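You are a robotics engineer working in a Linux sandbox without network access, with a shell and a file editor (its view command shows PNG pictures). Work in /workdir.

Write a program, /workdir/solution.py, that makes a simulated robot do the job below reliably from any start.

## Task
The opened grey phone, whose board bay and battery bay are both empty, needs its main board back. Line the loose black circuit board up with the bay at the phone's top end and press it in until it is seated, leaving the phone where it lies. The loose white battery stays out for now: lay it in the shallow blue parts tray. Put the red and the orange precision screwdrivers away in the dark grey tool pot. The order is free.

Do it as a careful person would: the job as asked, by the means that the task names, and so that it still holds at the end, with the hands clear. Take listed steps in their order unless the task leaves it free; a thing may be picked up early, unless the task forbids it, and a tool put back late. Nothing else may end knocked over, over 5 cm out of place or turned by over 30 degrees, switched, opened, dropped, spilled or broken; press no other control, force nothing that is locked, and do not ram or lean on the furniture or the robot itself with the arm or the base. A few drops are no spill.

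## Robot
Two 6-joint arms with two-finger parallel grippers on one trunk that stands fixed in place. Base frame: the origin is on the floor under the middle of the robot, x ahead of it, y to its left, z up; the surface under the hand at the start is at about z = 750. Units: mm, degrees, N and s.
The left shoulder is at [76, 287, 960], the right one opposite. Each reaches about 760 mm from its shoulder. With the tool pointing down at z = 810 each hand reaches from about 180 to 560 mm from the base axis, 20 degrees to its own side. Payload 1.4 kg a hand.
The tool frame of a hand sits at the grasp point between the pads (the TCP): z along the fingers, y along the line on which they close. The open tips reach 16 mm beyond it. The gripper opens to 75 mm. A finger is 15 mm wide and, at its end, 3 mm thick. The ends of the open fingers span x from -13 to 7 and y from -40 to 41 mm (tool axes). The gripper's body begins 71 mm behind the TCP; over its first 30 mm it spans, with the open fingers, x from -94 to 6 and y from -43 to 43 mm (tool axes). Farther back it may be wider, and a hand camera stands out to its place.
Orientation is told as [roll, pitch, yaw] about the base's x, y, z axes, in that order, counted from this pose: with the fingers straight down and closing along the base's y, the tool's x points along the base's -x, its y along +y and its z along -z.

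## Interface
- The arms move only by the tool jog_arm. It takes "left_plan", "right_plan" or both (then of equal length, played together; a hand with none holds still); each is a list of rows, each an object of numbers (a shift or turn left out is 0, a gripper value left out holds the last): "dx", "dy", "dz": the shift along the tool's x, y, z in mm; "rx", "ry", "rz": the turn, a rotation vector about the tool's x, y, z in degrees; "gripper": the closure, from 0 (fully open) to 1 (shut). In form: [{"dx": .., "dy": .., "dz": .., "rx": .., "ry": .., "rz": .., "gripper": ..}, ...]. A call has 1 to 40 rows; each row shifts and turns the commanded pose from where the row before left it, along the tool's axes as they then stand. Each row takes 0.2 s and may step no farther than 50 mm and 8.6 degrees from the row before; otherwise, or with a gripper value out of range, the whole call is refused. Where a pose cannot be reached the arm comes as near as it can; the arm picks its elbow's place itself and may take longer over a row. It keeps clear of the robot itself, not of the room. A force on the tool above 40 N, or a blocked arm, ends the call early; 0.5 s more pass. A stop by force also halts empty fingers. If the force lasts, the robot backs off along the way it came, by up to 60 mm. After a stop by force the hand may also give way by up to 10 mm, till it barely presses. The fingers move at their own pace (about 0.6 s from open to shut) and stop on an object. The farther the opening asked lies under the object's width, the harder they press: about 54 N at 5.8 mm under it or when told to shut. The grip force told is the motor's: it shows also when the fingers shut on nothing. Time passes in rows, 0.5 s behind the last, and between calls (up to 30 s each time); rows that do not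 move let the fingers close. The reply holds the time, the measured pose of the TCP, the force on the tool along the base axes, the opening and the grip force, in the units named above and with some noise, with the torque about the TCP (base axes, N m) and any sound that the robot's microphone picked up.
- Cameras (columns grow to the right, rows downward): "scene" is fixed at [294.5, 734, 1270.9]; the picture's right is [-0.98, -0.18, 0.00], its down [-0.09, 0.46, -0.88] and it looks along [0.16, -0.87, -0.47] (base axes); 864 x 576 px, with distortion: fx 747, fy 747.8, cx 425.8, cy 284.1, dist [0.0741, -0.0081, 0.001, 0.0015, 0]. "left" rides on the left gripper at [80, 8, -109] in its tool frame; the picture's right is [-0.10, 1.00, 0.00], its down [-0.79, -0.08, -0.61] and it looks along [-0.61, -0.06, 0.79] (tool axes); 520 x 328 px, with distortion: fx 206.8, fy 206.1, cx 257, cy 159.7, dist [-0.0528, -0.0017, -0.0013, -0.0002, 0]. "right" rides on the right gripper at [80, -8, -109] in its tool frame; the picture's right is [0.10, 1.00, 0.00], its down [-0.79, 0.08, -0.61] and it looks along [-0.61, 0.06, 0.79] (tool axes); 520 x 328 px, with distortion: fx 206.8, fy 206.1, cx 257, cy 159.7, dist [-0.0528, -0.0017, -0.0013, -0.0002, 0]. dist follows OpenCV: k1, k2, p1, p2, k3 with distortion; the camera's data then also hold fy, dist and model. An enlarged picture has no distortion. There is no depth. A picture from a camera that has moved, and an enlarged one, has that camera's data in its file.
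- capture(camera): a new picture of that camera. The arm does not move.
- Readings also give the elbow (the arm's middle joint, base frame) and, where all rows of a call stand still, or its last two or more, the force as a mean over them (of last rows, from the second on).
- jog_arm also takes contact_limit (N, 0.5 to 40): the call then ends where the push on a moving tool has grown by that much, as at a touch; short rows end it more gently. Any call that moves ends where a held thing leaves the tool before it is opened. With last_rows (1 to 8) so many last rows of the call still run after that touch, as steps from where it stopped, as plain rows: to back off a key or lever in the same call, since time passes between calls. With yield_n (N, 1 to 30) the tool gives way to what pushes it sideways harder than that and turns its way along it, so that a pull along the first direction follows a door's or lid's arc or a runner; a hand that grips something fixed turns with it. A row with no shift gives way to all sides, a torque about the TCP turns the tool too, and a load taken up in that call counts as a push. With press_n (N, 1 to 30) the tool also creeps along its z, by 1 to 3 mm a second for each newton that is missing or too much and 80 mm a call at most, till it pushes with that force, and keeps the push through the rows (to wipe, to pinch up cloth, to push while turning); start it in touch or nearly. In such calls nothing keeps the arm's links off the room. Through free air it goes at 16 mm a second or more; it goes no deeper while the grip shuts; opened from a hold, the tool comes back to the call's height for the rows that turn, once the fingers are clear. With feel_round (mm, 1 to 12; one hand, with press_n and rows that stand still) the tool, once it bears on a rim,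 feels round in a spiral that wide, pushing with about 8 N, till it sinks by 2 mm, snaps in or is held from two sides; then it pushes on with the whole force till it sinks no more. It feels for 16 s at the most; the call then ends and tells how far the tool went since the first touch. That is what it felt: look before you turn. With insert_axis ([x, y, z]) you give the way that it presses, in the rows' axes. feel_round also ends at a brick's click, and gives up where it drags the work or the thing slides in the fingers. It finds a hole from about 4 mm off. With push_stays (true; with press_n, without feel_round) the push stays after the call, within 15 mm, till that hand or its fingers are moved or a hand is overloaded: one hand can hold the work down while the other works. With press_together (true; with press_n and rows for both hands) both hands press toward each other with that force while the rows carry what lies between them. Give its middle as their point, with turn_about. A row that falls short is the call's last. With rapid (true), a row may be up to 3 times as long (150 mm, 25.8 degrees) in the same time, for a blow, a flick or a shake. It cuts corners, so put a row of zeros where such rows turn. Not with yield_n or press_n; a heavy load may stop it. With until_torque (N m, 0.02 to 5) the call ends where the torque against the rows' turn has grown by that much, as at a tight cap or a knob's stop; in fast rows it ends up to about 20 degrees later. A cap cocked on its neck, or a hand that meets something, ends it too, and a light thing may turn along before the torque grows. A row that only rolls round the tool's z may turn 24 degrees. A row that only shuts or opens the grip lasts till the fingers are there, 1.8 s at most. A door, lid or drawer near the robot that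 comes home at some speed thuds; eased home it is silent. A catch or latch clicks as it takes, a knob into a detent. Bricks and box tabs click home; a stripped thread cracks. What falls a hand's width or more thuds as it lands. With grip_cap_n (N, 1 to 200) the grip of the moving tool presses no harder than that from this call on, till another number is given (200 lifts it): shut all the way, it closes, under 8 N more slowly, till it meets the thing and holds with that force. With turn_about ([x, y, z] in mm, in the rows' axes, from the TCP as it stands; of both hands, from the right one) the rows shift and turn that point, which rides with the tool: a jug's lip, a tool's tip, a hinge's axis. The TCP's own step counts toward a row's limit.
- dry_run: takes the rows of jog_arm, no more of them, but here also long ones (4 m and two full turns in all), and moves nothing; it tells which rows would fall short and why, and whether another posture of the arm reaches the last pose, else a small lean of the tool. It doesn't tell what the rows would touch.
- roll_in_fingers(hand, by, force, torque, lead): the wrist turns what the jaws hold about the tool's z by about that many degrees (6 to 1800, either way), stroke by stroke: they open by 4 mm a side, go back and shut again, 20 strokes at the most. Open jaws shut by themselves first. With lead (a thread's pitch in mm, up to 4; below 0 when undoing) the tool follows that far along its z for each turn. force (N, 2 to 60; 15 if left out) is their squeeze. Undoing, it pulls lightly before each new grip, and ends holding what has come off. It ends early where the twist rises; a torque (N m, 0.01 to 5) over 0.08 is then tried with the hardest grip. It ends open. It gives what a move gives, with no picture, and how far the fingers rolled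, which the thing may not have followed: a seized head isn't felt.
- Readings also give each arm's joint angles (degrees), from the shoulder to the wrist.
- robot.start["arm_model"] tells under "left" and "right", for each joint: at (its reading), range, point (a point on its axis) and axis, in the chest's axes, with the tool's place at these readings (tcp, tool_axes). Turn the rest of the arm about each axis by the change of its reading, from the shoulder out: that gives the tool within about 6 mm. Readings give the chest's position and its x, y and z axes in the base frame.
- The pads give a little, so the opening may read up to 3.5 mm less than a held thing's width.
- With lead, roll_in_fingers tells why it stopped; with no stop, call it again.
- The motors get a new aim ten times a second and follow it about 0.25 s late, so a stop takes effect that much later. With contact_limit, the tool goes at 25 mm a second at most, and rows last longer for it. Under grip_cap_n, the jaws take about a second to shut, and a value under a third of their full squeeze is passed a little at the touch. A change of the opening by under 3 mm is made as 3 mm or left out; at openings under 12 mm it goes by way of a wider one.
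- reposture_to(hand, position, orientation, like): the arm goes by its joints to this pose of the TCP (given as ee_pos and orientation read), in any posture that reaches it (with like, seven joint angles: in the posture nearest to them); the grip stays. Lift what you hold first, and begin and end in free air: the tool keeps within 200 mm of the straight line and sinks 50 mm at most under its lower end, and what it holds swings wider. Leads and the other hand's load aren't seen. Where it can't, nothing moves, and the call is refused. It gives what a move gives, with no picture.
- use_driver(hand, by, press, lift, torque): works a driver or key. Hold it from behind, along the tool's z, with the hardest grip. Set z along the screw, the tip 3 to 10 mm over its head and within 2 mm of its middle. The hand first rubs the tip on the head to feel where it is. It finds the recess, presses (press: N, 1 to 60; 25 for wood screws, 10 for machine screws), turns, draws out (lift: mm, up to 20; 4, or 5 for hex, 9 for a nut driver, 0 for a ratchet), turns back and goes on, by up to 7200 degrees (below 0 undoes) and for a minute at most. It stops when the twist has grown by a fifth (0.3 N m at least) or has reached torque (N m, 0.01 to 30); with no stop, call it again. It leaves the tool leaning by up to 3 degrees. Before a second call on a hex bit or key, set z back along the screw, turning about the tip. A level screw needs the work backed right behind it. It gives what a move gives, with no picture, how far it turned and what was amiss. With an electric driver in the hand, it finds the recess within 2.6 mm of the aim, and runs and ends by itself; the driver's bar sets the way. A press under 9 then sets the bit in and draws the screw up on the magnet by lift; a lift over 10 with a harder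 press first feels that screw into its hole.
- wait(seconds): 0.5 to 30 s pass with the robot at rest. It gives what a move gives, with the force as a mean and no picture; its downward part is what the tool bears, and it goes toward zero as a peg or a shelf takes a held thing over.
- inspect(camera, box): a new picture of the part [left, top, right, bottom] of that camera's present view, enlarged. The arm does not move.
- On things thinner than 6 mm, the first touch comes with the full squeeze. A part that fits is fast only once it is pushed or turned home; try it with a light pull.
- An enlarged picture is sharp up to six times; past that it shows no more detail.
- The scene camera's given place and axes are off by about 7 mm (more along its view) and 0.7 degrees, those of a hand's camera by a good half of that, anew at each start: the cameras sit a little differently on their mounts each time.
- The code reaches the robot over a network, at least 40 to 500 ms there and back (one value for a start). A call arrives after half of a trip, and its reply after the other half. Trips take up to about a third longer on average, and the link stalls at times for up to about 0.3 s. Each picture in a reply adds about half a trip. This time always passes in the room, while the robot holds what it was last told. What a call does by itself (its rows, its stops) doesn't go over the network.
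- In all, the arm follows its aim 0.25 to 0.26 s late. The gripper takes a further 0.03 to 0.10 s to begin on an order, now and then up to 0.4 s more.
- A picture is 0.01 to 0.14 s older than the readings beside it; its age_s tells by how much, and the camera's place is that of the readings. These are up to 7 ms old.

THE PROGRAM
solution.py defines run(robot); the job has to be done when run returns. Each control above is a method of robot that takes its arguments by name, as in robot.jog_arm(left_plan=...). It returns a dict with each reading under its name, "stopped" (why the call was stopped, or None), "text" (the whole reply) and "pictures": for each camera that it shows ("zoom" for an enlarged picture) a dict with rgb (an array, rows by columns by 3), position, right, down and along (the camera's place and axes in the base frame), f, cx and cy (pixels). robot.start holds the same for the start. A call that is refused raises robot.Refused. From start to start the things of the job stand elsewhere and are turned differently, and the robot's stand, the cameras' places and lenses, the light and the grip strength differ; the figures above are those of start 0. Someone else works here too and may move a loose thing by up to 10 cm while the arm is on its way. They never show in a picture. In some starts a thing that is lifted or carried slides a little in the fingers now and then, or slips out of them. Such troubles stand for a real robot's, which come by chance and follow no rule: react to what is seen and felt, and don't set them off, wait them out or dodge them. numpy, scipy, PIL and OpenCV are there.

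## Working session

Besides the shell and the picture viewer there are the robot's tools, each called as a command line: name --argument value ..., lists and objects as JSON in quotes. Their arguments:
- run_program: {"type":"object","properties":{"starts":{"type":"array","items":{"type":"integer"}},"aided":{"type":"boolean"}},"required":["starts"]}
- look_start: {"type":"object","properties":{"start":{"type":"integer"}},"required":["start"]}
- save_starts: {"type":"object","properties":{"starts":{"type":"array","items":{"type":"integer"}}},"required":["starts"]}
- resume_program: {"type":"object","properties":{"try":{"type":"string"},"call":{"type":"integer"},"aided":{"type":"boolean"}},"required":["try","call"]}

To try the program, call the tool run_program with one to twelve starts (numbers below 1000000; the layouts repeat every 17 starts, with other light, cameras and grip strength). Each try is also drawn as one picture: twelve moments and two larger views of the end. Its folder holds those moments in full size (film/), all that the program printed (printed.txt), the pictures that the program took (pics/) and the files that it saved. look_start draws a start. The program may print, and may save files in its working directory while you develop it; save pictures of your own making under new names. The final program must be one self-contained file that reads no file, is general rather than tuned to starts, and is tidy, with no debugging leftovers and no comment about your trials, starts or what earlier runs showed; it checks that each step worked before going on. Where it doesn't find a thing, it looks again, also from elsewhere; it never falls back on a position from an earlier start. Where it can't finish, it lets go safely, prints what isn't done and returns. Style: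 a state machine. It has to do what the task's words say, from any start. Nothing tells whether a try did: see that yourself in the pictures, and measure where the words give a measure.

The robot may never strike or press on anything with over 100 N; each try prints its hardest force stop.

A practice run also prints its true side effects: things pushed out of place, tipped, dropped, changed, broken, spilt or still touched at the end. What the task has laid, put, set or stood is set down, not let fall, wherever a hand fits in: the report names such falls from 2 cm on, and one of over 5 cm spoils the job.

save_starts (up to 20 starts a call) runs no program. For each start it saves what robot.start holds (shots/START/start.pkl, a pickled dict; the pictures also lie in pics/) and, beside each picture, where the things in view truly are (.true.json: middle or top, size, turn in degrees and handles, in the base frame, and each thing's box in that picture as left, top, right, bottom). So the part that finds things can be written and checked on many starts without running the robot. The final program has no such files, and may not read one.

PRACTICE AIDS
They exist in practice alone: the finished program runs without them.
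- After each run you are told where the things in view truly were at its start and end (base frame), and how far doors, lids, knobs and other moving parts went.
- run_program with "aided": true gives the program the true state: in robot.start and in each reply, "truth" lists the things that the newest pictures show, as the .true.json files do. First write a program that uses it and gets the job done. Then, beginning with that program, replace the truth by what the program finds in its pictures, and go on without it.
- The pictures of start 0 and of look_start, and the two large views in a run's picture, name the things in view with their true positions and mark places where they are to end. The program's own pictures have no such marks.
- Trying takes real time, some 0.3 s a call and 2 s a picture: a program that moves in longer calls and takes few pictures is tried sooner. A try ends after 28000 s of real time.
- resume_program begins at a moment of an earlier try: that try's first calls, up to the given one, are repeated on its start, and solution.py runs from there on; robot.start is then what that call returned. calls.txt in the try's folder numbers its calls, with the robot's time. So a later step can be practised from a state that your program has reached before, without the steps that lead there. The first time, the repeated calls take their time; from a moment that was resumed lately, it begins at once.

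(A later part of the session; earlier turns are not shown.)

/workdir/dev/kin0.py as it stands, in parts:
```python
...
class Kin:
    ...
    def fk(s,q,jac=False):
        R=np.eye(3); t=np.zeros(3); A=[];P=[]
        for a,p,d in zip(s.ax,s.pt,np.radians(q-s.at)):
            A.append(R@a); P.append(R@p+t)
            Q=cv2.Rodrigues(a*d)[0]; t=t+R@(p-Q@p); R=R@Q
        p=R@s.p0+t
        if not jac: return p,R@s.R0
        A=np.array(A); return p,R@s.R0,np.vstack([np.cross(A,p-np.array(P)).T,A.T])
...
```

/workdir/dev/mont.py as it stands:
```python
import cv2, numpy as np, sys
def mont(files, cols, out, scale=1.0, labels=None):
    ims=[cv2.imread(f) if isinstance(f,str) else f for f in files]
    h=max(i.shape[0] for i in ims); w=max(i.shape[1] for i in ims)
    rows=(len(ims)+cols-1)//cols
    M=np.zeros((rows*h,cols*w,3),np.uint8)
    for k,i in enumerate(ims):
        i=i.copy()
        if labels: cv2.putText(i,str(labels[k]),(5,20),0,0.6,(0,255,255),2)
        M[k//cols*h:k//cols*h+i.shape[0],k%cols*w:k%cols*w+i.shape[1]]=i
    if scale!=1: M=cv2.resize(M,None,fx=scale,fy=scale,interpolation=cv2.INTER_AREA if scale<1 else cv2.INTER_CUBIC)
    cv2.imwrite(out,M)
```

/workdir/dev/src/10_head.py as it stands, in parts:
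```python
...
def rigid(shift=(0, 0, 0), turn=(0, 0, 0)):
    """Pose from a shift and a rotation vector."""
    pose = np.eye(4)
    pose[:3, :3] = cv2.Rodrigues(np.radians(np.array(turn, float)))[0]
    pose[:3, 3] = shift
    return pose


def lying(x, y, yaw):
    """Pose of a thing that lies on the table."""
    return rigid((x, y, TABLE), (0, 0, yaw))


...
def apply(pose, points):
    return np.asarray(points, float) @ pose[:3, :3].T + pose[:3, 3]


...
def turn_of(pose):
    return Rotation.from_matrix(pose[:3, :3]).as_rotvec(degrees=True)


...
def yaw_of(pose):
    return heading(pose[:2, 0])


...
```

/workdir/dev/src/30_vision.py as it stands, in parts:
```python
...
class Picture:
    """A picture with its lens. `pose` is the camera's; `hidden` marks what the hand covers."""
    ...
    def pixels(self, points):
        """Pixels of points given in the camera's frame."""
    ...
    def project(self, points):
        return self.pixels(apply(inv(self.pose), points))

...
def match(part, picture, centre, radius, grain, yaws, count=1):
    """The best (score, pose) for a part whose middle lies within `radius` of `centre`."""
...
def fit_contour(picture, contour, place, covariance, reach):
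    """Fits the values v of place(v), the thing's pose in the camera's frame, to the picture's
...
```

View /workdir/view/a.png

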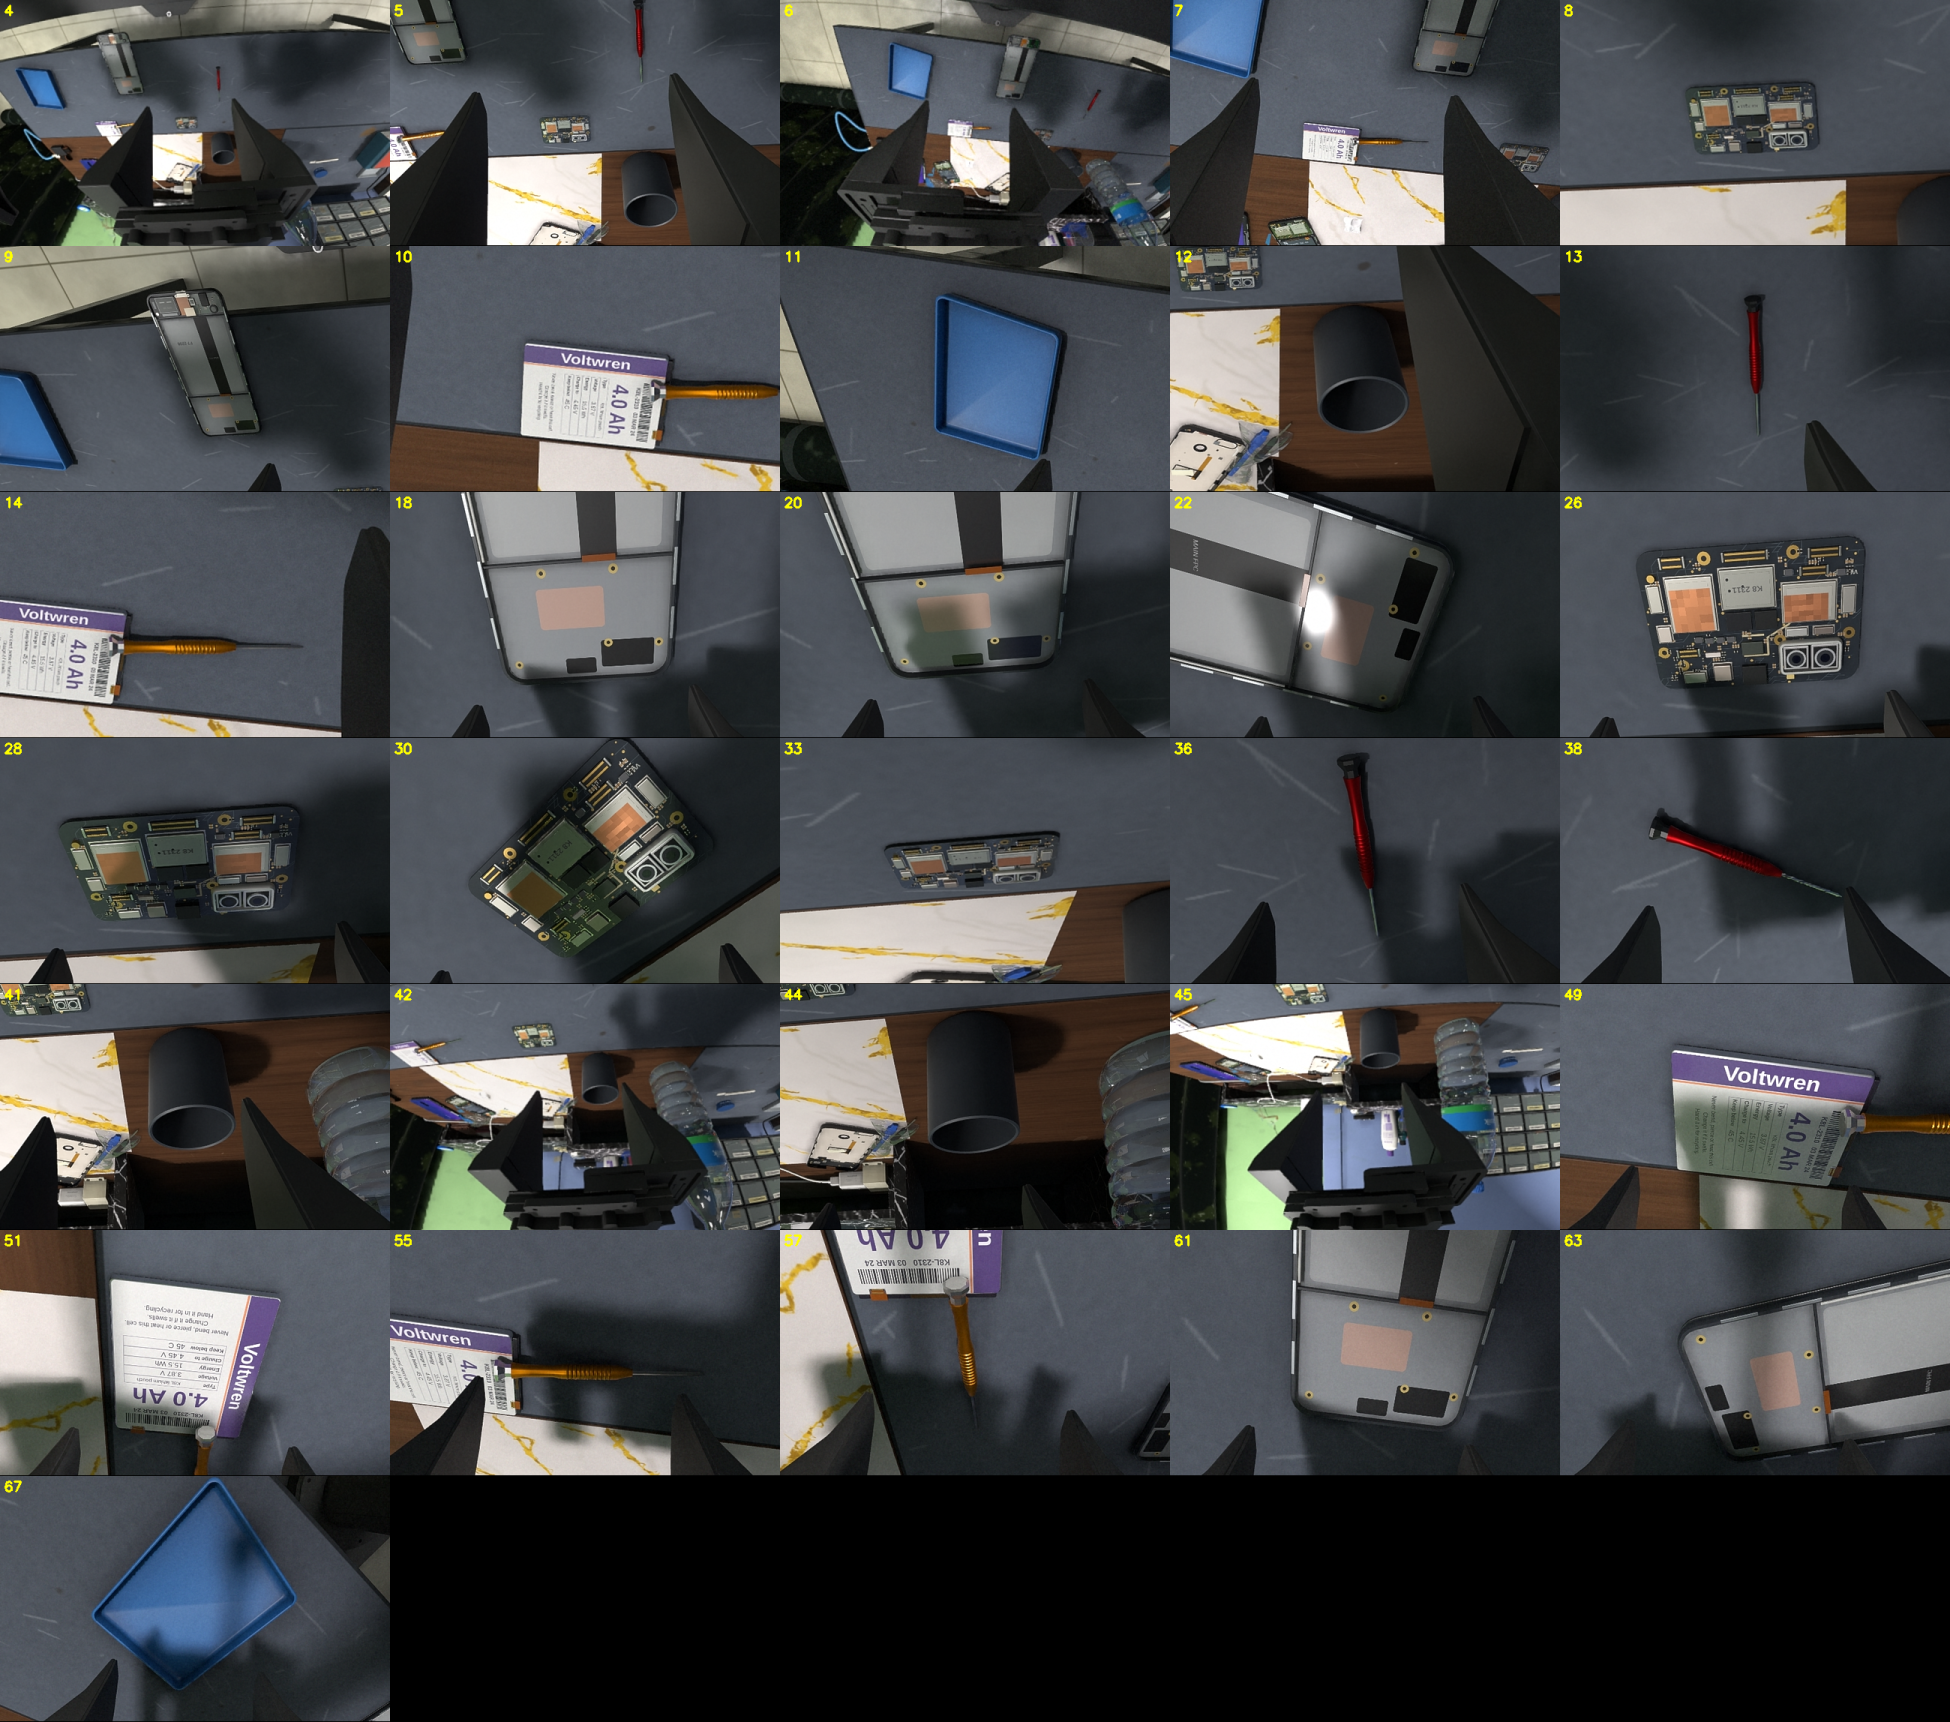

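```bash
cd /workdir && cat > dev/lib.py <<'EOF'
import glob, pickle, sys, time, os
sys.path.insert(0,'/workdir/dev')
from mont import mont
_src=''.join(open(f).read() for f in sorted(glob.glob('/workdir/dev/src/*.py')))
open('/tmp/_sol.py','w').write(_src)
exec(compile(_src,'/tmp/_sol.py','exec'))
np.set_printoptions(precision=2,suppress=True,linewidth=170)
def load(run): return pickle.load(open(glob.glob(f'/workdir/runs/{run}*/log.pkl')[0],'rb'))
def draw(pic,pts,col=(0,255,0),im=None,sc=1):
    if im is None:
        im=np.ascontiguousarray(np.clip(pic.rgb,0,255).astype(np.uint8)[:,:,::-1])
        if sc!=1: im=cv2.resize(im,None,fx=sc,fy=sc,interpolation=cv2.INTER_CUBIC)
    for u in pts:
        if np.isfinite(u).all() and abs(u).max()<5000: cv2.circle(im,tuple(np.round(((u+0.5)*sc-0.5)*16).astype(int)),10,col,-1,cv2.LINE_AA,4)
    return im
NAMES={'black main':BOARD,'grey phone':PHONE,'white phone':BATTERY,'tray':TRAY,'red prec':RED,'orange prec':ORANGE,'pot':POT}
EOF
cat > dev/v1.py <<'EOF'
from lib import *
run=sys.argv[1]
L=load(run); T=pickle.load(open(glob.glob(f'runs/{run}*/T.pkl')[0],'rb'))
ims=[];lab=[]
for i,(n,k,r) in enumerate(L):
    if 'thing' not in k or k['thing']=='pot': continue
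    part=NAMES[k['thing']]; pic=Picture(r['pictures']['zoom'])
    t0=time.time()
    d=norm(pic.pose[:3,3]-T[k['thing']])
    m=match(part,pic,T[k['thing']][:2],35,part.grain*0.6,np.arange(0,360,6))
    t1=time.time()
    sc,pose=m[0]
    cam=pic.pose
    def place(v):
        return inv(cam)@pose@rigid(v[:3],v[3:])
    f=fit_contour(pic,part.contour,place,np.diag(np.array([4,4,10,3,3,4.])**2),4)
    t2=time.time()
    im=draw(pic,pic.project(apply(pose,part.contour.points)),(0,0,255))
    im=draw(pic,pic.pixels(apply(place(f.values),part.contour.points)),(0,255,0),im)
    print(i,k['thing'],'d %.0f score %.2f'%(d,sc),'err',apply(pose,[*part.middle,0])[:2]-T[k['thing']][:2],'yaw %.0f'%yaw_of(pose),'sup %.2f shown %.2f'%(f.support,f.shown),f.values,np.sqrt(np.diag(f.covariance)),'%.2f %.2f'%(t1-t0,t2-t1))
    ims.append(im); lab.append(i)
mont(ims,4,'view/a.png',0.9,lab)
EOF
python3 dev/v1.py 007_start17
```

```text
8 black main d 487 score 0.75 err [-1.2 -2.4] yaw 0 sup 0.73 shown 1.00 [-9.14  1.95 12.09  0.18 -0.71 -2.18] [1.86 0.41 2.34 0.69 0.62 0.51] 0.21 0.07
9 grey phone d 438 score 0.54 err [-7.2  3.6] yaw 0 sup 1.00 shown 1.00 [-1.81  0.82  3.57  0.59  0.57 -1.76] [1.18 1.37 2.71 0.98 1.01 0.46] 0.21 0.05
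10 white phone d 489 score 0.62 err [18.   1.5] yaw 0 sup 0.97 shown 1.00 [-1.95  2.39  3.43  1.4  -3.18 -1.37] [0.69 0.08 0.78 0.43 0.24 0.3 ] 0.18 0.04
11 tray d 428 score 0.49 err [-12.  12.] yaw -102 sup 0.22 shown 1.00 [ 0.03  1.69 -2.08 -2.13  0.66 -0.96] [4.   2.63 5.41 1.73 2.85 1.  ] 0.12 0.04
13 red prec d 421 score 0.91 err [0.9 1.8] yaw 0 sup 0.49 shown 1.00 [ 1.72 -1.6  -1.22  0.34  0.58  2.43] [2.61 0.97 6.85 2.96 2.79 0.47] 0.36 0.04
14 orange prec d 482 score 0.90 err [21.6  8.1] yaw 96 sup 0.67 shown 1.00 [-0.09  3.94  3.94 -6.08 -1.42 -0.07] [0.27 2.22 2.56 2.28 2.19 1.68] 0.36 0.04
18 grey phone d 159 score 0.40 err [1.8 0. ] yaw 0 sup 0.96 shown 0.73 [-2.77 -0.02  7.98  0.4   0.48 -1.57] [0.21 0.06 0.49 0.46 0.63 0.12] 0.21 0.05
20 grey phone d 135 score 0.38 err [ 3.6 -1.8] yaw 0 sup 0.95 shown 0.75 [-7.01 -0.47  7.47  0.8   0.04 -1.5 ] [0.34 0.06 0.38 0.26 0.33 0.12] 0.21 0.05
22 grey phone d 172 score 0.39 err [ 0.  -1.8] yaw 0 sup 0.88 shown 0.86 [-0.57  2.84  9.73  0.6   0.44 -1.92] [0.08 0.18 0.45 0.61 0.58 0.17] 0.21 0.05
26 black main d 171 score 0.67 err [ 0.  -1.2] yaw 0 sup 0.96 shown 1.00 [-3.69  1.45 11.77  0.78  0.04 -1.5 ] [0.11 0.05 0.25 0.49 0.42 0.19] 0.18 0.06
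28 black main d 165 score 0.64 err [ 1.2 -3.6] yaw 0 sup 0.76 shown 1.00 [-8.12  1.86  8.03  1.3   0.19 -1.13] [0.27 0.07 0.24 0.28 0.27 0.25] 0.16 0.06
30 black main d 169 score 0.54 err [ 1.2 -1.2] yaw 0 sup 0.89 shown 0.99 [-4.39  4.91 11.22  1.56  0.11 -1.2 ] [0.15 0.15 0.34 0.33 0.38 0.18] 0.17 0.06
33 black main d 264 score 0.62 err [ 4.8 -2.4] yaw -6 sup 0.67 shown 1.00 [-14.12  -0.29   5.41   1.23   1.08   4.93] [0.77 0.08 0.29 0.22 0.26 0.39] 0.18 0.06
36 red prec d 193 score 0.88 err [0. 0.] yaw 0 sup 0.74 shown 1.00 [  3.57  -2.93 -13.34   1.21   0.64   2.95] [1.02 0.39 3.63 2.88 2.08 0.3 ] 0.32 0.04
38 red prec d 187 score 0.89 err [-1.8  0. ] yaw 6 sup 0.78 shown 1.00 [-0.23  0.74 -2.9   1.55 -1.03 -2.31] [0.17 1.08 2.28 1.7  2.53 1.19] 0.32 0.04
49 white phone d 175 score 0.51 err [7.5 4.5] yaw 0 sup 0.92 shown 1.00 [-4.17 -0.59  7.06  1.38 -3.51 -1.2 ] [0.33 0.1  0.34 0.36 0.24 0.27] 0.15 0.04
51 white phone d 180 score 0.70 err [1.5 6. ] yaw 0 sup 0.91 shown 1.00 [ 1.03 -4.15  7.82 -0.8  -1.4  -1.27] [0.06 0.2  0.27 0.21 0.34 0.14] 0.16 0.04
55 orange prec d 187 score 0.82 err [14.4  4.5] yaw 96 sup 0.76 shown 1.00 [-1.05  0.58  1.01 -0.21 -0.17 -0.84] [0.96 3.05 2.59 1.59 2.15 2.5 ] 0.36 0.04
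57 orange prec d 190 score 0.86 err [ 2.7 13.5] yaw 96 sup 0.92 shown 1.00 [-0.07  2.61  1.06 -0.54  1.77 -3.7 ] [1.76 0.65 2.88 2.74 1.12 0.32] 0.37 0.04
61 grey phone d 158 score 0.40 err [ 3.6 10.8] yaw 0 sup 0.97 shown 0.74 [-5.5  -2.84 11.39  1.42 -1.11 -1.64] [0.19 0.08 0.45 0.49 0.59 0.14] 0.21 0.05
63 grey phone d 164 score 0.47 err [ 0.  21.6] yaw 0 sup 1.00 shown 0.86 [ -2.26 -12.19  13.48   2.24  -1.12  -1.34] [0.11 0.36 0.41 0.39 0.27 0.22] 0.21 0.05
67 tray d 212 score 0.52 err [24.  -2.4] yaw 78 sup 0.23 shown 1.00 [ 0.01  1.26 -4.53  0.14 -0.16 -0.49] [4.   3.29 5.77 2.99 2.76 1.59] 0.12 0.03
```

View /workdir/view/a.png

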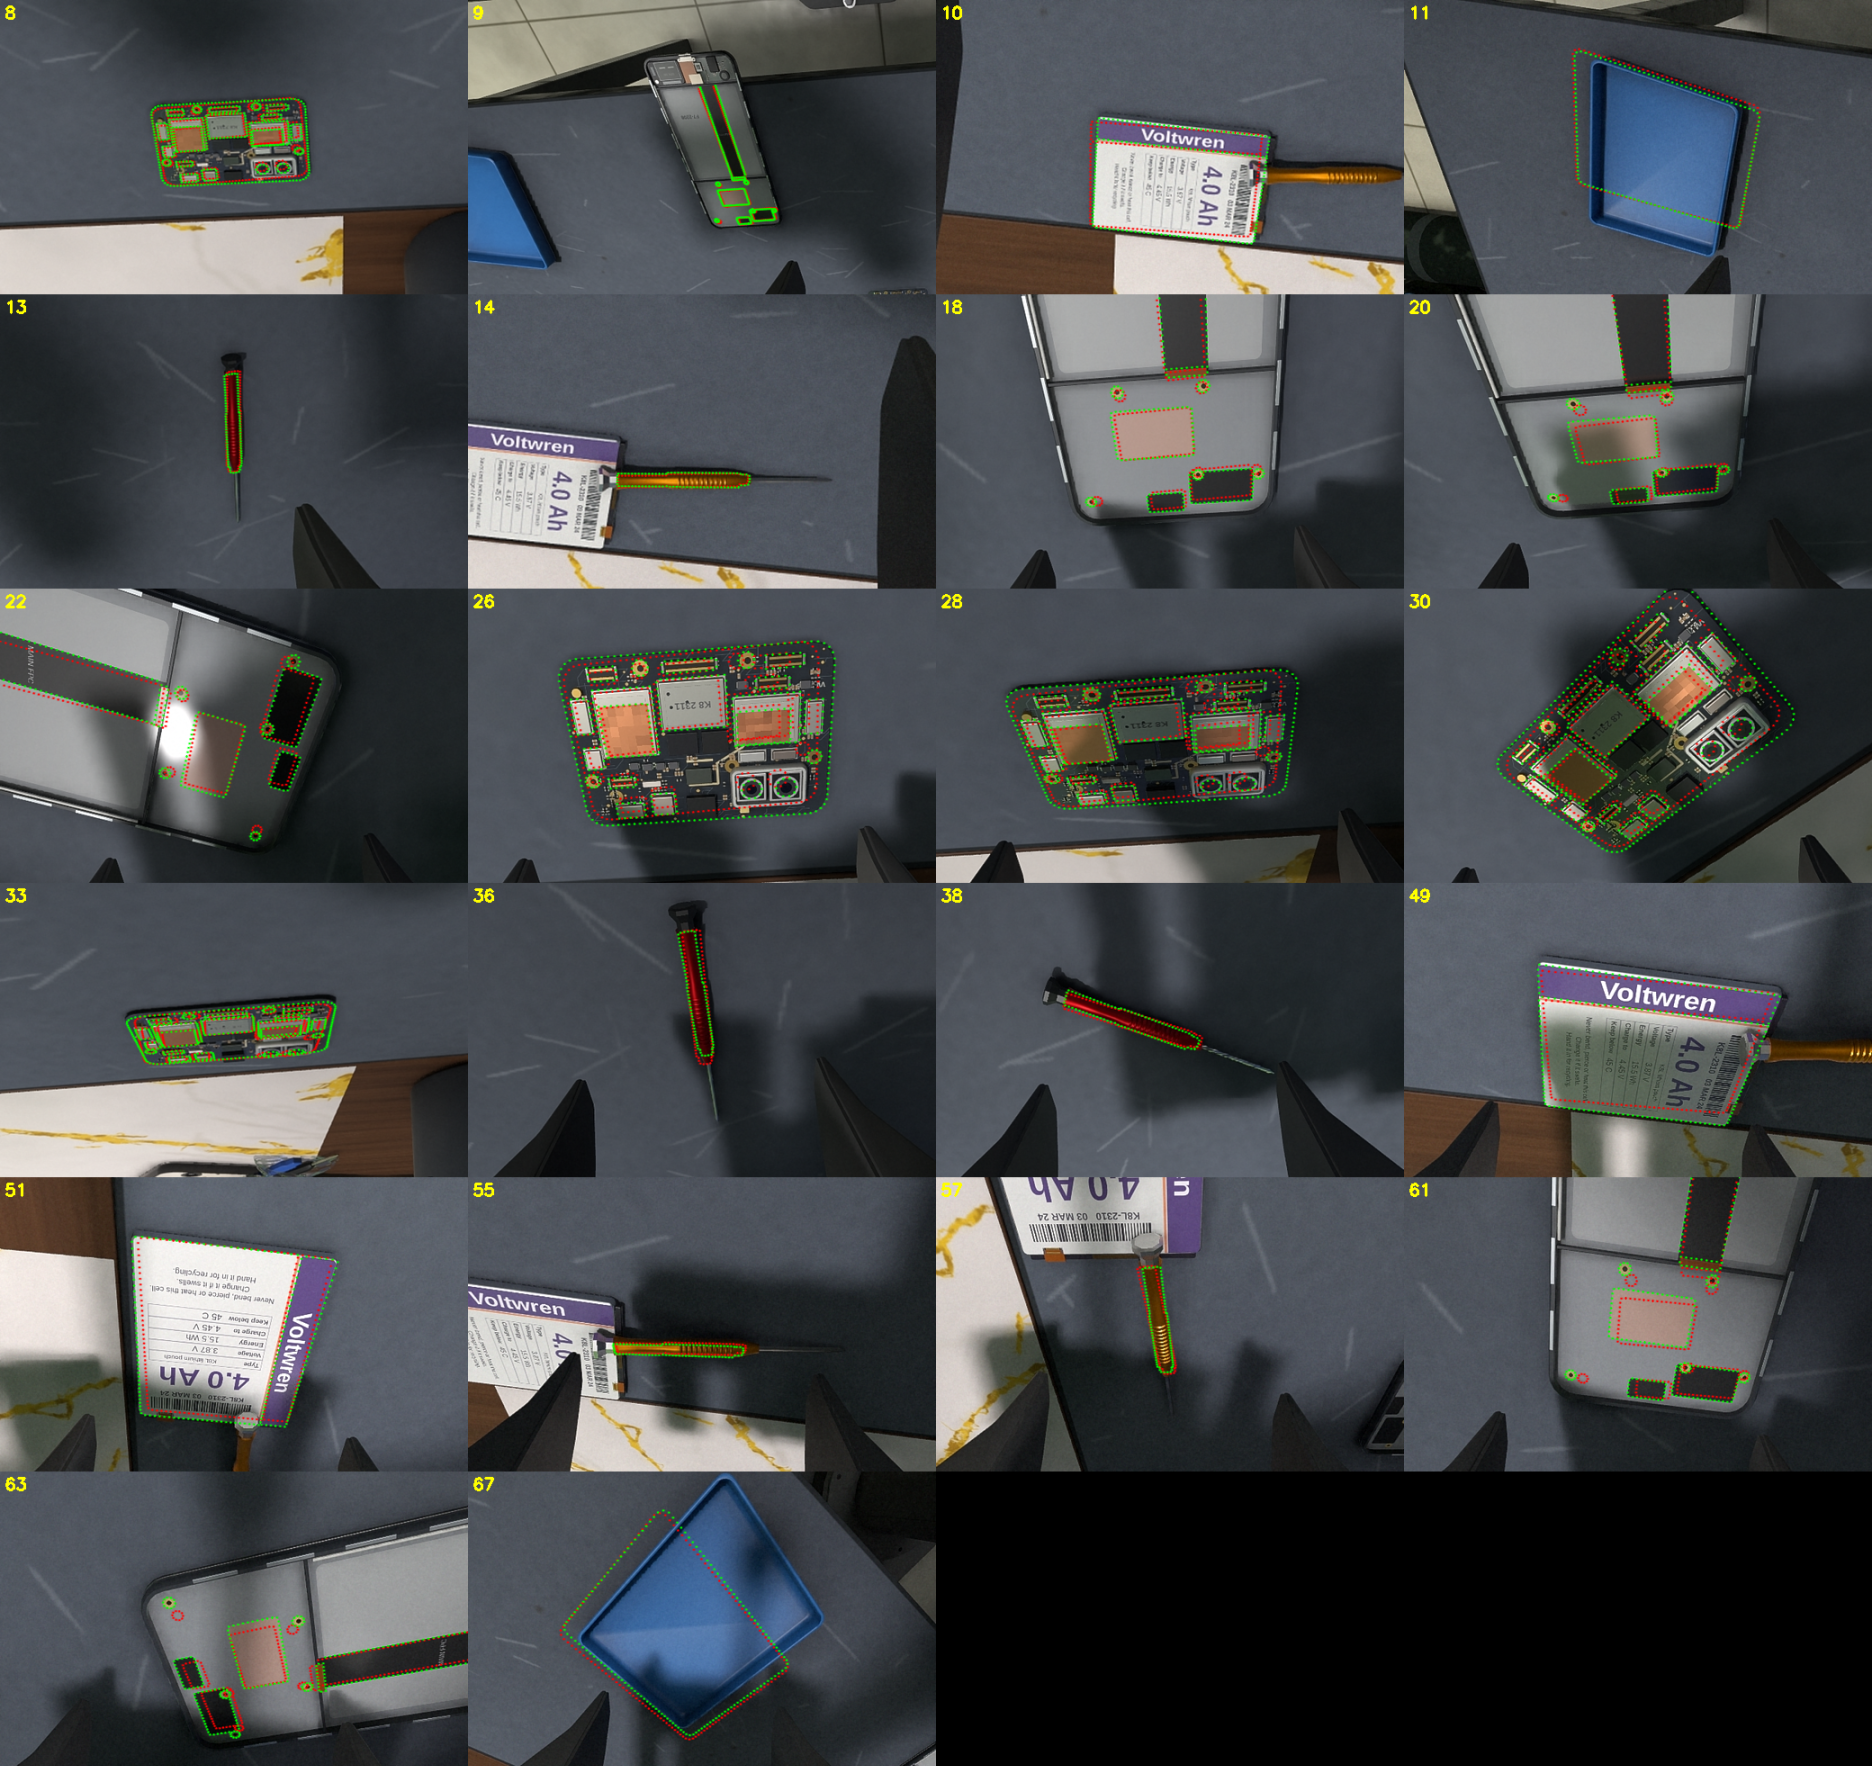

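```bash
cd /workdir && cat > dev/v2.py <<'EOF'
from lib import *
out={}
for run in ['007_start17','007_start19','007_start20','007_start25','007_start26','007_start28','007_start30']:
    L=load(run); T=pickle.load(open(glob.glob(f'runs/{run}*/T.pkl')[0],'rb'))
    obs=[]; last=None; tr={}
    for i,(n,k,r) in enumerate(L):
        for t in r.get('truth',[]):
            for nm in NAMES:
                if nm in t['name'] and 'centre' in t and 'goal' not in t['name']: tr[nm]=t
        if 'left_ee_pos' in r: last=r
        if k.get('thing') not in('black main','grey phone','white phone'): continue
        part=NAMES[k['thing']]; pic=Picture(r['pictures']['zoom']); h=k['camera']
        m=match(part,pic,T[k['thing']][:2],35,part.grain*0.6,np.arange(-18,19,3))
        sc,pose=m[0]; cam=pic.pose
        for it in range(2):
            place=lambda v: inv(cam)@pose@rigid(v[:3],v[3:])
            f=fit_contour(pic,part.contour,place,np.diag(np.array([8,8,20,5,5,5.])**2),4 if it==0 else 1.5)
            pose=pose@rigid(f.values[:3],f.values[3:])
        obs.append(dict(i=i,h=h,thing=k['thing'],rel=inv(cam)@pose,cov=f.covariance,sup=f.support,cam=cam,last={a:b for a,b in last.items() if a not in('pictures','truth')},tr=dict(tr[k['thing']])))
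    out[run]=(obs,{a:b for a,b in L[0][2].items() if a not in('truth',)})
    print(run,[round(o['sup'],2) for o in obs]); print({k:(v['centre'],{a:b for a,b in v.items() if a not in('name','centre','box')}) for k,v in tr.items() if k in('black main','grey phone','white phone')})
pickle.dump(out,open('dev/v2.pkl','wb'))
EOF
python3 dev/v2.py
```

```text
007_start17 [np.float64(0.83), np.float64(1.0), np.float64(0.97), np.float64(0.96), np.float64(0.96), np.float64(0.89), np.float64(0.96), np.float64(0.78), np.float64(0.9), np.float64(0.67), np.float64(0.92), np.float64(0.91), np.float64(0.97), np.float64(0.99)]
{'white phone': ([480.0, -149.0, 752.0], {'size': [62.0, 75.0, 4.0], 'yaw': 0.0, 'tilt': 0, 'foot_top_z': [750.0, 754.0]}), 'grey phone': ([282.0, -30.0, 753.0], {'size': [72.0, 151.0, 6.0], 'yaw': -90.0, 'tilt': 0, 'foot_top_z': [750.0, 756.0]}), 'black main': ([469.0, 110.0, 752.0], {'size': [65.0, 44.0, 4.0], 'yaw': -90.0, 'tilt': 0, 'foot_top_z': [750.0, 754.0]})}
007_start19 [np.float64(0.82), np.float64(0.89), np.float64(0.95), np.float64(0.99), np.float64(0.99), np.float64(0.94), np.float64(0.77), np.float64(0.92), np.float64(0.63), np.float64(0.95), np.float64(0.91), np.float64(0.99), np.float64(0.99)]
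{'white phone': ([530.0, -99.0, 752.0], {'size': [62.0, 75.0, 4.0], 'yaw': 0.0, 'tilt': 0, 'foot_top_z': [750.0, 754.0]}), 'grey phone': ([364.0, -16.0, 754.0], {'handles': [[364.0, -17.0, 754.0]], 'moves': 'slides', 'axis': [0.0, 1.0, 0.0], 'now': -0.0, 'shut_open': [0.0, 1.0]}), 'black main': ([519.0, 160.0, 752.0], {'size': [65.0, 44.0, 4.0], 'yaw': -90.0, 'tilt': 0, 'foot_top_z': [750.0, 754.0]})}
007_start20 [np.float64(0.86), np.float64(1.0), np.float64(0.83), np.float64(0.99), np.float64(0.98), np.float64(0.99), np.float64(0.93), np.float64(0.94), np.float64(0.79), np.float64(0.92), np.float64(0.63), np.float64(0.83), np.float64(0.7), np.float64(1.0), np.float64(1.0)]
{'white phone': ([430.0, -49.0, 752.0], {'size': [62.0, 75.0, 4.0], 'yaw': 0.0, 'tilt': 0, 'foot_top_z': [750.0, 754.0]}), 'grey phone': ([232.0, 70.0, 753.0], {'size': [72.0, 151.0, 6.0], 'yaw': -90.0, 'tilt': 0, 'foot_top_z': [750.0, 756.0]}), 'black main': ([419.0, 210.0, 752.0], {'size': [65.0, 44.0, 4.0], 'yaw': -90.0, 'tilt': 0, 'foot_top_z': [750.0, 754.0]})}
007_start25 [np.float64(0.81), np.float64(0.99), np.float64(0.8), np.float64(0.99), np.float64(0.98), np.float64(0.94), np.float64(0.75), np.float64(0.88), np.float64(0.66), np.float64(0.92), np.float64(0.91), np.float64(0.99), np.float64(0.99)]
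{'white phone': ([480.0, -199.0, 752.0], {'size': [62.0, 75.0, 4.0], 'yaw': 0.0, 'tilt': 0, 'foot_top_z': [750.0, 754.0]}), 'grey phone': ([314.0, -116.0, 754.0], {'handles': [[314.0, -117.0, 754.0]], 'moves': 'slides', 'axis': [0.0, 1.0, 0.0], 'now': -0.0, 'shut_open': [0.0, 1.0]}), 'black main': ([469.0, 60.0, 752.0], {'size': [65.0, 44.0, 4.0], 'yaw': -90.0, 'tilt': 0, 'foot_top_z': [750.0, 754.0]})}
007_start26 [np.float64(0.69), np.float64(1.0), np.float64(0.73), np.float64(0.99), np.float64(0.99), np.float64(0.89), np.float64(0.92), np.float64(0.78), np.float64(0.88), np.float64(0.61), np.float64(0.74), np.float64(0.87), np.float64(1.0), np.float64(0.99)]
{'white phone': ([430.0, -199.0, 752.0], {'size': [62.0, 75.0, 4.0], 'yaw': 0.0, 'tilt': 0, 'foot_top_z': [750.0, 754.0]}), 'grey phone': ([232.0, -80.0, 753.0], {'size': [72.0, 151.0, 6.0], 'yaw': -90.0, 'tilt': 0, 'foot_top_z': [750.0, 756.0]}), 'black main': ([419.0, 60.0, 752.0], {'size': [65.0, 44.0, 4.0], 'yaw': -90.0, 'tilt': 0, 'foot_top_z': [750.0, 754.0]})}
007_start28 [np.float64(0.8), np.float64(0.99), np.float64(0.94), np.float64(0.99), np.float64(0.98), np.float64(0.93), np.float64(0.97), np.float64(0.34), np.float64(0.9), np.float64(0.65), np.float64(0.94), np.float64(0.87), np.float64(0.99)]
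{'white phone': ([530.0, -49.0, 752.0], {'size': [62.0, 75.0, 4.0], 'yaw': 0.0, 'tilt': 0, 'foot_top_z': [750.0, 754.0]}), 'grey phone': ([364.0, 34.0, 754.0], {'handles': [[364.0, 33.0, 754.0]], 'moves': 'slides', 'axis': [0.0, 1.0, 0.0], 'now': -0.0, 'shut_open': [0.0, 1.0]}), 'black main': ([519.0, 210.0, 752.0], {'size': [65.0, 44.0, 4.0], 'yaw': -90.0, 'tilt': 0, 'foot_top_z': [750.0, 754.0]})}
007_start30 [np.float64(0.8), np.float64(0.97), np.float64(0.95), np.float64(0.99), np.float64(0.98), np.float64(0.92), np.float64(0.74), np.float64(0.86), np.float64(0.63), np.float64(0.91), np.float64(0.91), np.float64(0.99), np.float64(0.99)]
{'white phone': ([530.0, -149.0, 752.0], {'size': [62.0, 75.0, 4.0], 'yaw': 0.0, 'tilt': 0, 'foot_top_z': [750.0, 754.0]}), 'grey phone': ([364.0, -66.0, 754.0], {'handles': [[364.0, -67.0, 754.0]], 'moves': 'slides', 'axis': [0.0, 1.0, 0.0], 'now': -0.0, 'shut_open': [0.0, 1.0]}), 'black main': ([519.0, 110.0, 752.0], {'size': [65.0, 44.0, 4.0], 'yaw': -90.0, 'tilt': 0, 'foot_top_z': [750.0, 754.0]})}
```

```bash
cd /workdir && cat > dev/v3.py <<'EOF'
from lib import *
exec(open('dev/kin0.py').read())
D=pickle.load(open('dev/v2.pkl','rb'))
def T4(p,R): T=np.eye(4); T[:3,:3]=R; T[:3,3]=p; return T
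allp=[]
for run,(obs,start) in D.items():
    bat=[o for o in obs if o['thing']=='white phone'][0]['tr']['centre']
    tp={'white phone':lying(bat[0],bat[1],0),'grey phone':lying(bat[0]-148,bat[1]+119,0),'black main':lying(bat[0]-11,bat[1]+259,0)}
    for h in SIDES:
        K=Kin(start,h); O=[o for o in obs if o['h']==h and o['sup']>0.6 and o['i']>12]
        for o in O:
            o['q']=np.array(o['last'][h+'_joint angles'])[J]; o['mount']=inv(T4(*K.fk(o['q'])))@o['cam']
        mount=O[0]['mount']
        def errs(v):
            E=[]
            for o in O:
                cam=T4(*K.fk(o['q']+v[:6]))@o['mount']@rigid(v[6:9],v[9:12]); cam[:3,3]+=v[12:15]
                d=inv(tp[o['thing']])@cam@o['rel']
                E.append(np.r_[d[:3,3],turn_of(d)])
            return np.array(E)
        def res(v):
            E=errs(v); r=[]
            for e,o in zip(E,O):
                C=o['cov']+np.diag(np.array([.7,.7,.7,.25,.25,.25])**2)
                r.append(np.linalg.cholesky(inv(C)).T@e)
            return np.r_[np.concatenate(r),v[:6]/2,v[6:9]/2.5,v[9:12]/0.3,v[12:15]/2]
        v=least_squares(res,np.zeros(15)).x
        print(run[-2:],h[0],v[:6],v[6:9],v[9:12],v[12:],'rms',errs(v).std(0))
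        allp.append(v)
        if run[-2:] in sys.argv: 
            for o,e,e0 in zip(O,errs(v),errs(v*0)): print('    ',o['i'],o['thing'][:5],np.round(o['q']),e,e0)
print(np.mean(allp,0),np.std(allp,0))
EOF
python3 dev/v3.py 17 26
```

```text
17 l [ 0.14 -0.16  0.49 -0.46 -0.54  1.62] [ 1.81 -5.13  8.26] [-0.49  0.15 -0.01] [ 1.97  2.71 -0.23] rms [1.02 0.85 1.3  0.3  0.42 0.21]
     18 grey  [44. 53. 68. 59. 90. 44.] [ 0.99  0.85 -1.84  0.01  0.35  0.02] [-1.   -0.01  8.04  0.41  0.55 -1.57]
     20 grey  [ 51.  40.  93.  36. 105.  49.] [ 1.05 -0.88 -1.34 -0.12 -0.09 -0.1 ] [-3.49 -2.27  7.56  0.8   0.09 -1.5 ]
     22 grey  [ 53.  59.  57.  63.  90. -17.] [-0.15 -0.51 -0.74 -0.22  0.58 -0.35] [-0.58  1.06  9.79  0.66  0.45 -1.92]
     26 black [22. 64. 48. 68. 90. 22.] [-0.45  0.29  1.71  0.33 -0.34  0.1 ] [-3.7   0.25 11.8   0.82  0.06 -1.49]
     28 black [ 27.  38.  98.  22. 101.  24.] [-1.06 -1.2  -0.14  0.24 -0.16  0.14] [-7.06 -1.71  8.15  1.4   0.22 -1.12]
     30 black [ 26.  50.  73.  47.  88. -14.] [0.35 1.34 1.59 0.59 0.07 0.29] [-3.23  3.75 11.32  1.64  0.17 -1.18]
     33 black [ 43.   8. 142. -11. 122.  31.] [-1.98 -0.09  0.82 -0.3   0.94 -0.27] [-10.45  -1.13   5.83   1.36   1.25  -0.93]
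17 r [-0.64 -0.01  1.6   0.42 -0.77 -2.11] [1.51 0.63 2.48] [ 0.11 -0.15 -0.22] [ 8.34  1.9  -2.62] rms [1.06 1.13 3.57 0.66 0.83 0.18]
     49 white [20. 39. 93. 30. 97. 20.] [ 1.51 -1.61 -4.22  0.49 -1.29  0.4 ] [ 3.32  3.91  7.06  1.39 -3.53 -1.19]
     51 white [ 20.  44.  81.  49.  76. -69.] [ 0.19 -0.48 -2.64 -0.85 -0.11  0.21] [ 2.54  1.81  7.86 -0.83 -1.43 -1.28]
     61 grey  [39. 45. 84. 51. 90. 39.] [-0.91 -0.25  3.32  0.56  1.02 -0.11] [-1.93  7.96 11.43  1.45 -1.12 -1.64]
     63 grey  [ 46.  34. 103.  30.  85. -23.] [-1.17  1.54  3.89  0.85  0.15  0.24] [-2.36  9.09 13.85  2.07 -1.12 -1.35]
19 l [ 0.76  0.31 -0.67  1.95  2.03 -0.81] [-0.21 -2.42  2.91] [-0.36  0.01  0.03] [ 6.22 -2.23 -0.74] rms [0.65 1.1  1.5  0.44 0.45 0.22]
19 r [-0.08 -1.15  1.6  -3.82 -0.7  -2.31] [-0.67  0.43  0.73] [-0.49 -0.26 -0.24] [-12.82   1.52  -2.75] rms [1.81 1.03 3.61 0.58 0.69 0.17]
20 l [ 0.34  0.31 -0.29  2.29  1.21  0.66] [-1.01 -3.83  0.96] [-0.4   0.24  0.2 ] [ 9.64 -2.18 -1.85] rms [1.03 0.69 1.7  0.32 0.72 0.15]
20 r [-1.19  2.54  0.63 -0.77 -1.46 -3.5 ] [ 3.02  4.82 -2.16] [ 0.13 -0.62 -0.7 ] [2.68 1.39 2.13] rms [2.95 1.64 7.14 1.05 3.07 0.49]
25 l [ 1.1  -0.23  0.17  0.48  1.91 -3.81] [-0.83 -1.19  3.82] [-0.29  0.14  0.25] [ 1.99 -2.29 -1.44] rms [0.73 0.74 1.72 0.29 0.67 0.23]
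25 r [-0.42 -1.13  1.45 -1.05 -0.06 -1.97] [-0.36 -0.28  0.95] [ 0.26 -0.12 -0.13] [-0.06  3.47 -2.84] rms [1.3  0.42 3.04 0.62 0.7  0.21]
26 l [ 1.39 -0.28  0.32  0.49  3.52 -0.13] [-0.61 -4.92  0.16] [-0.15  0.04  0.04] [ 4.49 -3.8  -1.04] rms [0.84 0.84 1.18 0.48 0.53 0.22]
     18 grey  [53. 55. 66. 59. 90. 53.] [ 0.48  1.01 -1.62  0.02  1.05 -0.03] [ 0.   -0.63  4.26 -2.56  3.71  1.49]
     20 grey  [ 60.  43.  87.  41. 107.  58.] [ 1.29 -0.31 -0.92 -0.18  0.49 -0.09] [-1.64 -1.15  3.06 -2.42  3.41  0.86]
     22 grey  [61. 64. 47. 68. 90. -8.] [-1.06 -0.79 -0.92 -0.93  0.77 -0.44] [-5.6  -4.3   0.89 -2.96  3.68  1.08]
     26 black [30. 56. 62. 61. 90. 30.] [-0.61  0.58  1.27  0.37 -0.43 -0.  ] [ 0.15 -0.14  5.13 -2.95  1.09  1.55]
     28 black [ 36.  35. 102.  23. 104.  34.] [-0.53 -1.17  0.01  0.18 -0.26  0.19] [-1.71 -1.73  3.77 -2.87  1.46  0.52]
     30 black [34. 46. 81. 43. 89. -6.] [ 0.38  1.23  1.82  0.56 -0.28  0.33] [-0.68 -1.11  4.91 -2.52  1.45  1.23]
     33 black [ 55.  10. 134.   7. 125.  45.] [-1.15 -0.05  0.73 -0.49  0.36  0.04] [-7.98 -4.32 -0.93 -2.78  2.73 -0.24]
26 r [-1.08 -1.44  1.95 -1.55 -1.63  1.53] [1.47 1.14 1.1 ] [-0.12 -0.1  -0.1 ] [-0.4   0.86 -1.74] rms [0.85 0.52 3.02 0.55 0.7  0.19]
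     49 white [ 16.  27. 112.  21.  95.  15.] [ 1.39 -0.82 -3.9   0.26 -0.73  0.37] [ 1.67 -3.18 -4.61 -1.87 -0.02  2.39]
     51 white [ 16.  32. 102.  42.  76. -74.] [-0.26  0.5  -0.92 -0.78 -0.31  0.09] [ 4.05 -1.2  -1.3  -2.77 -0.03  2.53]
     61 grey  [ 37.  31. 108.  41.  90.  37.] [-0.89  0.13  3.97  0.58  1.13 -0.17] [-1.25 -3.25  3.92 -1.23  1.1   2.39]
     63 grey  [ 45.  21. 123.  23.  84. -23.] [-0.29 -0.51  2.25  0.53  0.15  0.14] [ 4.13 -2.34  2.91 -1.53 -0.43  2.34]
28 l [ 0.54 -4.79  5.92 -5.18  1.57  1.88] [-4.22 -4.16  4.32] [0.36 0.16 0.23] [ 1.86 -0.82 -0.97] rms [3.48 1.63 3.88 0.77 1.31 0.2 ]
28 r [-0.52 -0.17  0.29  1.14  0.33 -0.99] [-2.88 -0.57  1.59] [ 0.24 -0.39 -0.22] [ 1.34  2.09 -1.09] rms [1.06 0.29 3.85 0.7  0.46 0.1 ]
30 l [ 0.83  0.05  0.29 -2.82  1.32 -0.46] [ 3.27 -5.55  3.26] [-0.58 -0.   -0.13] [-7.4  -0.19  1.75] rms [0.95 1.17 1.36 0.46 0.66 0.28]
30 r [-0.83  0.27  0.72  1.08 -0.37 -1.95] [0.27 2.05 2.92] [-0.04 -0.05 -0.12] [ 5.64  2.66 -2.61] rms [1.13 0.69 3.27 0.6  0.85 0.16]
[ 0.03 -0.42  1.03 -0.56  0.45 -0.88  0.04 -1.36  2.24 -0.13 -0.07 -0.08  1.68  0.36 -1.15] [0.8  1.51 1.54 2.1  1.45 1.78 2.01 2.98 2.33 0.3  0.23 0.24 5.69 2.2  1.49]
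```

```bash
cd /workdir && cat > dev/v4.py <<'EOF'
from lib import *
ims=[];lab=[]
L=load('006_start16')
for i in (72,74,76):
    p=L[i][2]['pictures']['zoom']; ims.append((255*(p['rgb'][:,:,::-1]/255.)**0.6).astype(np.uint8)); lab.append(str(i)+str(L[i][1]['box']))
for run in ['007_start19','007_start20','007_start25']:
    L=load(run)
    for i in (5,7):
        p=L[i][2]['pictures']['zoom']; ims.append((255*(p['rgb'][:,:,::-1]/255.)**0.6).astype(np.uint8)); lab.append(run[-2:]+str(i))
mont(ims,3,'view/a.png',1.15,lab)
EOF
python3 dev/v4.py
```

```text
(no output)
```

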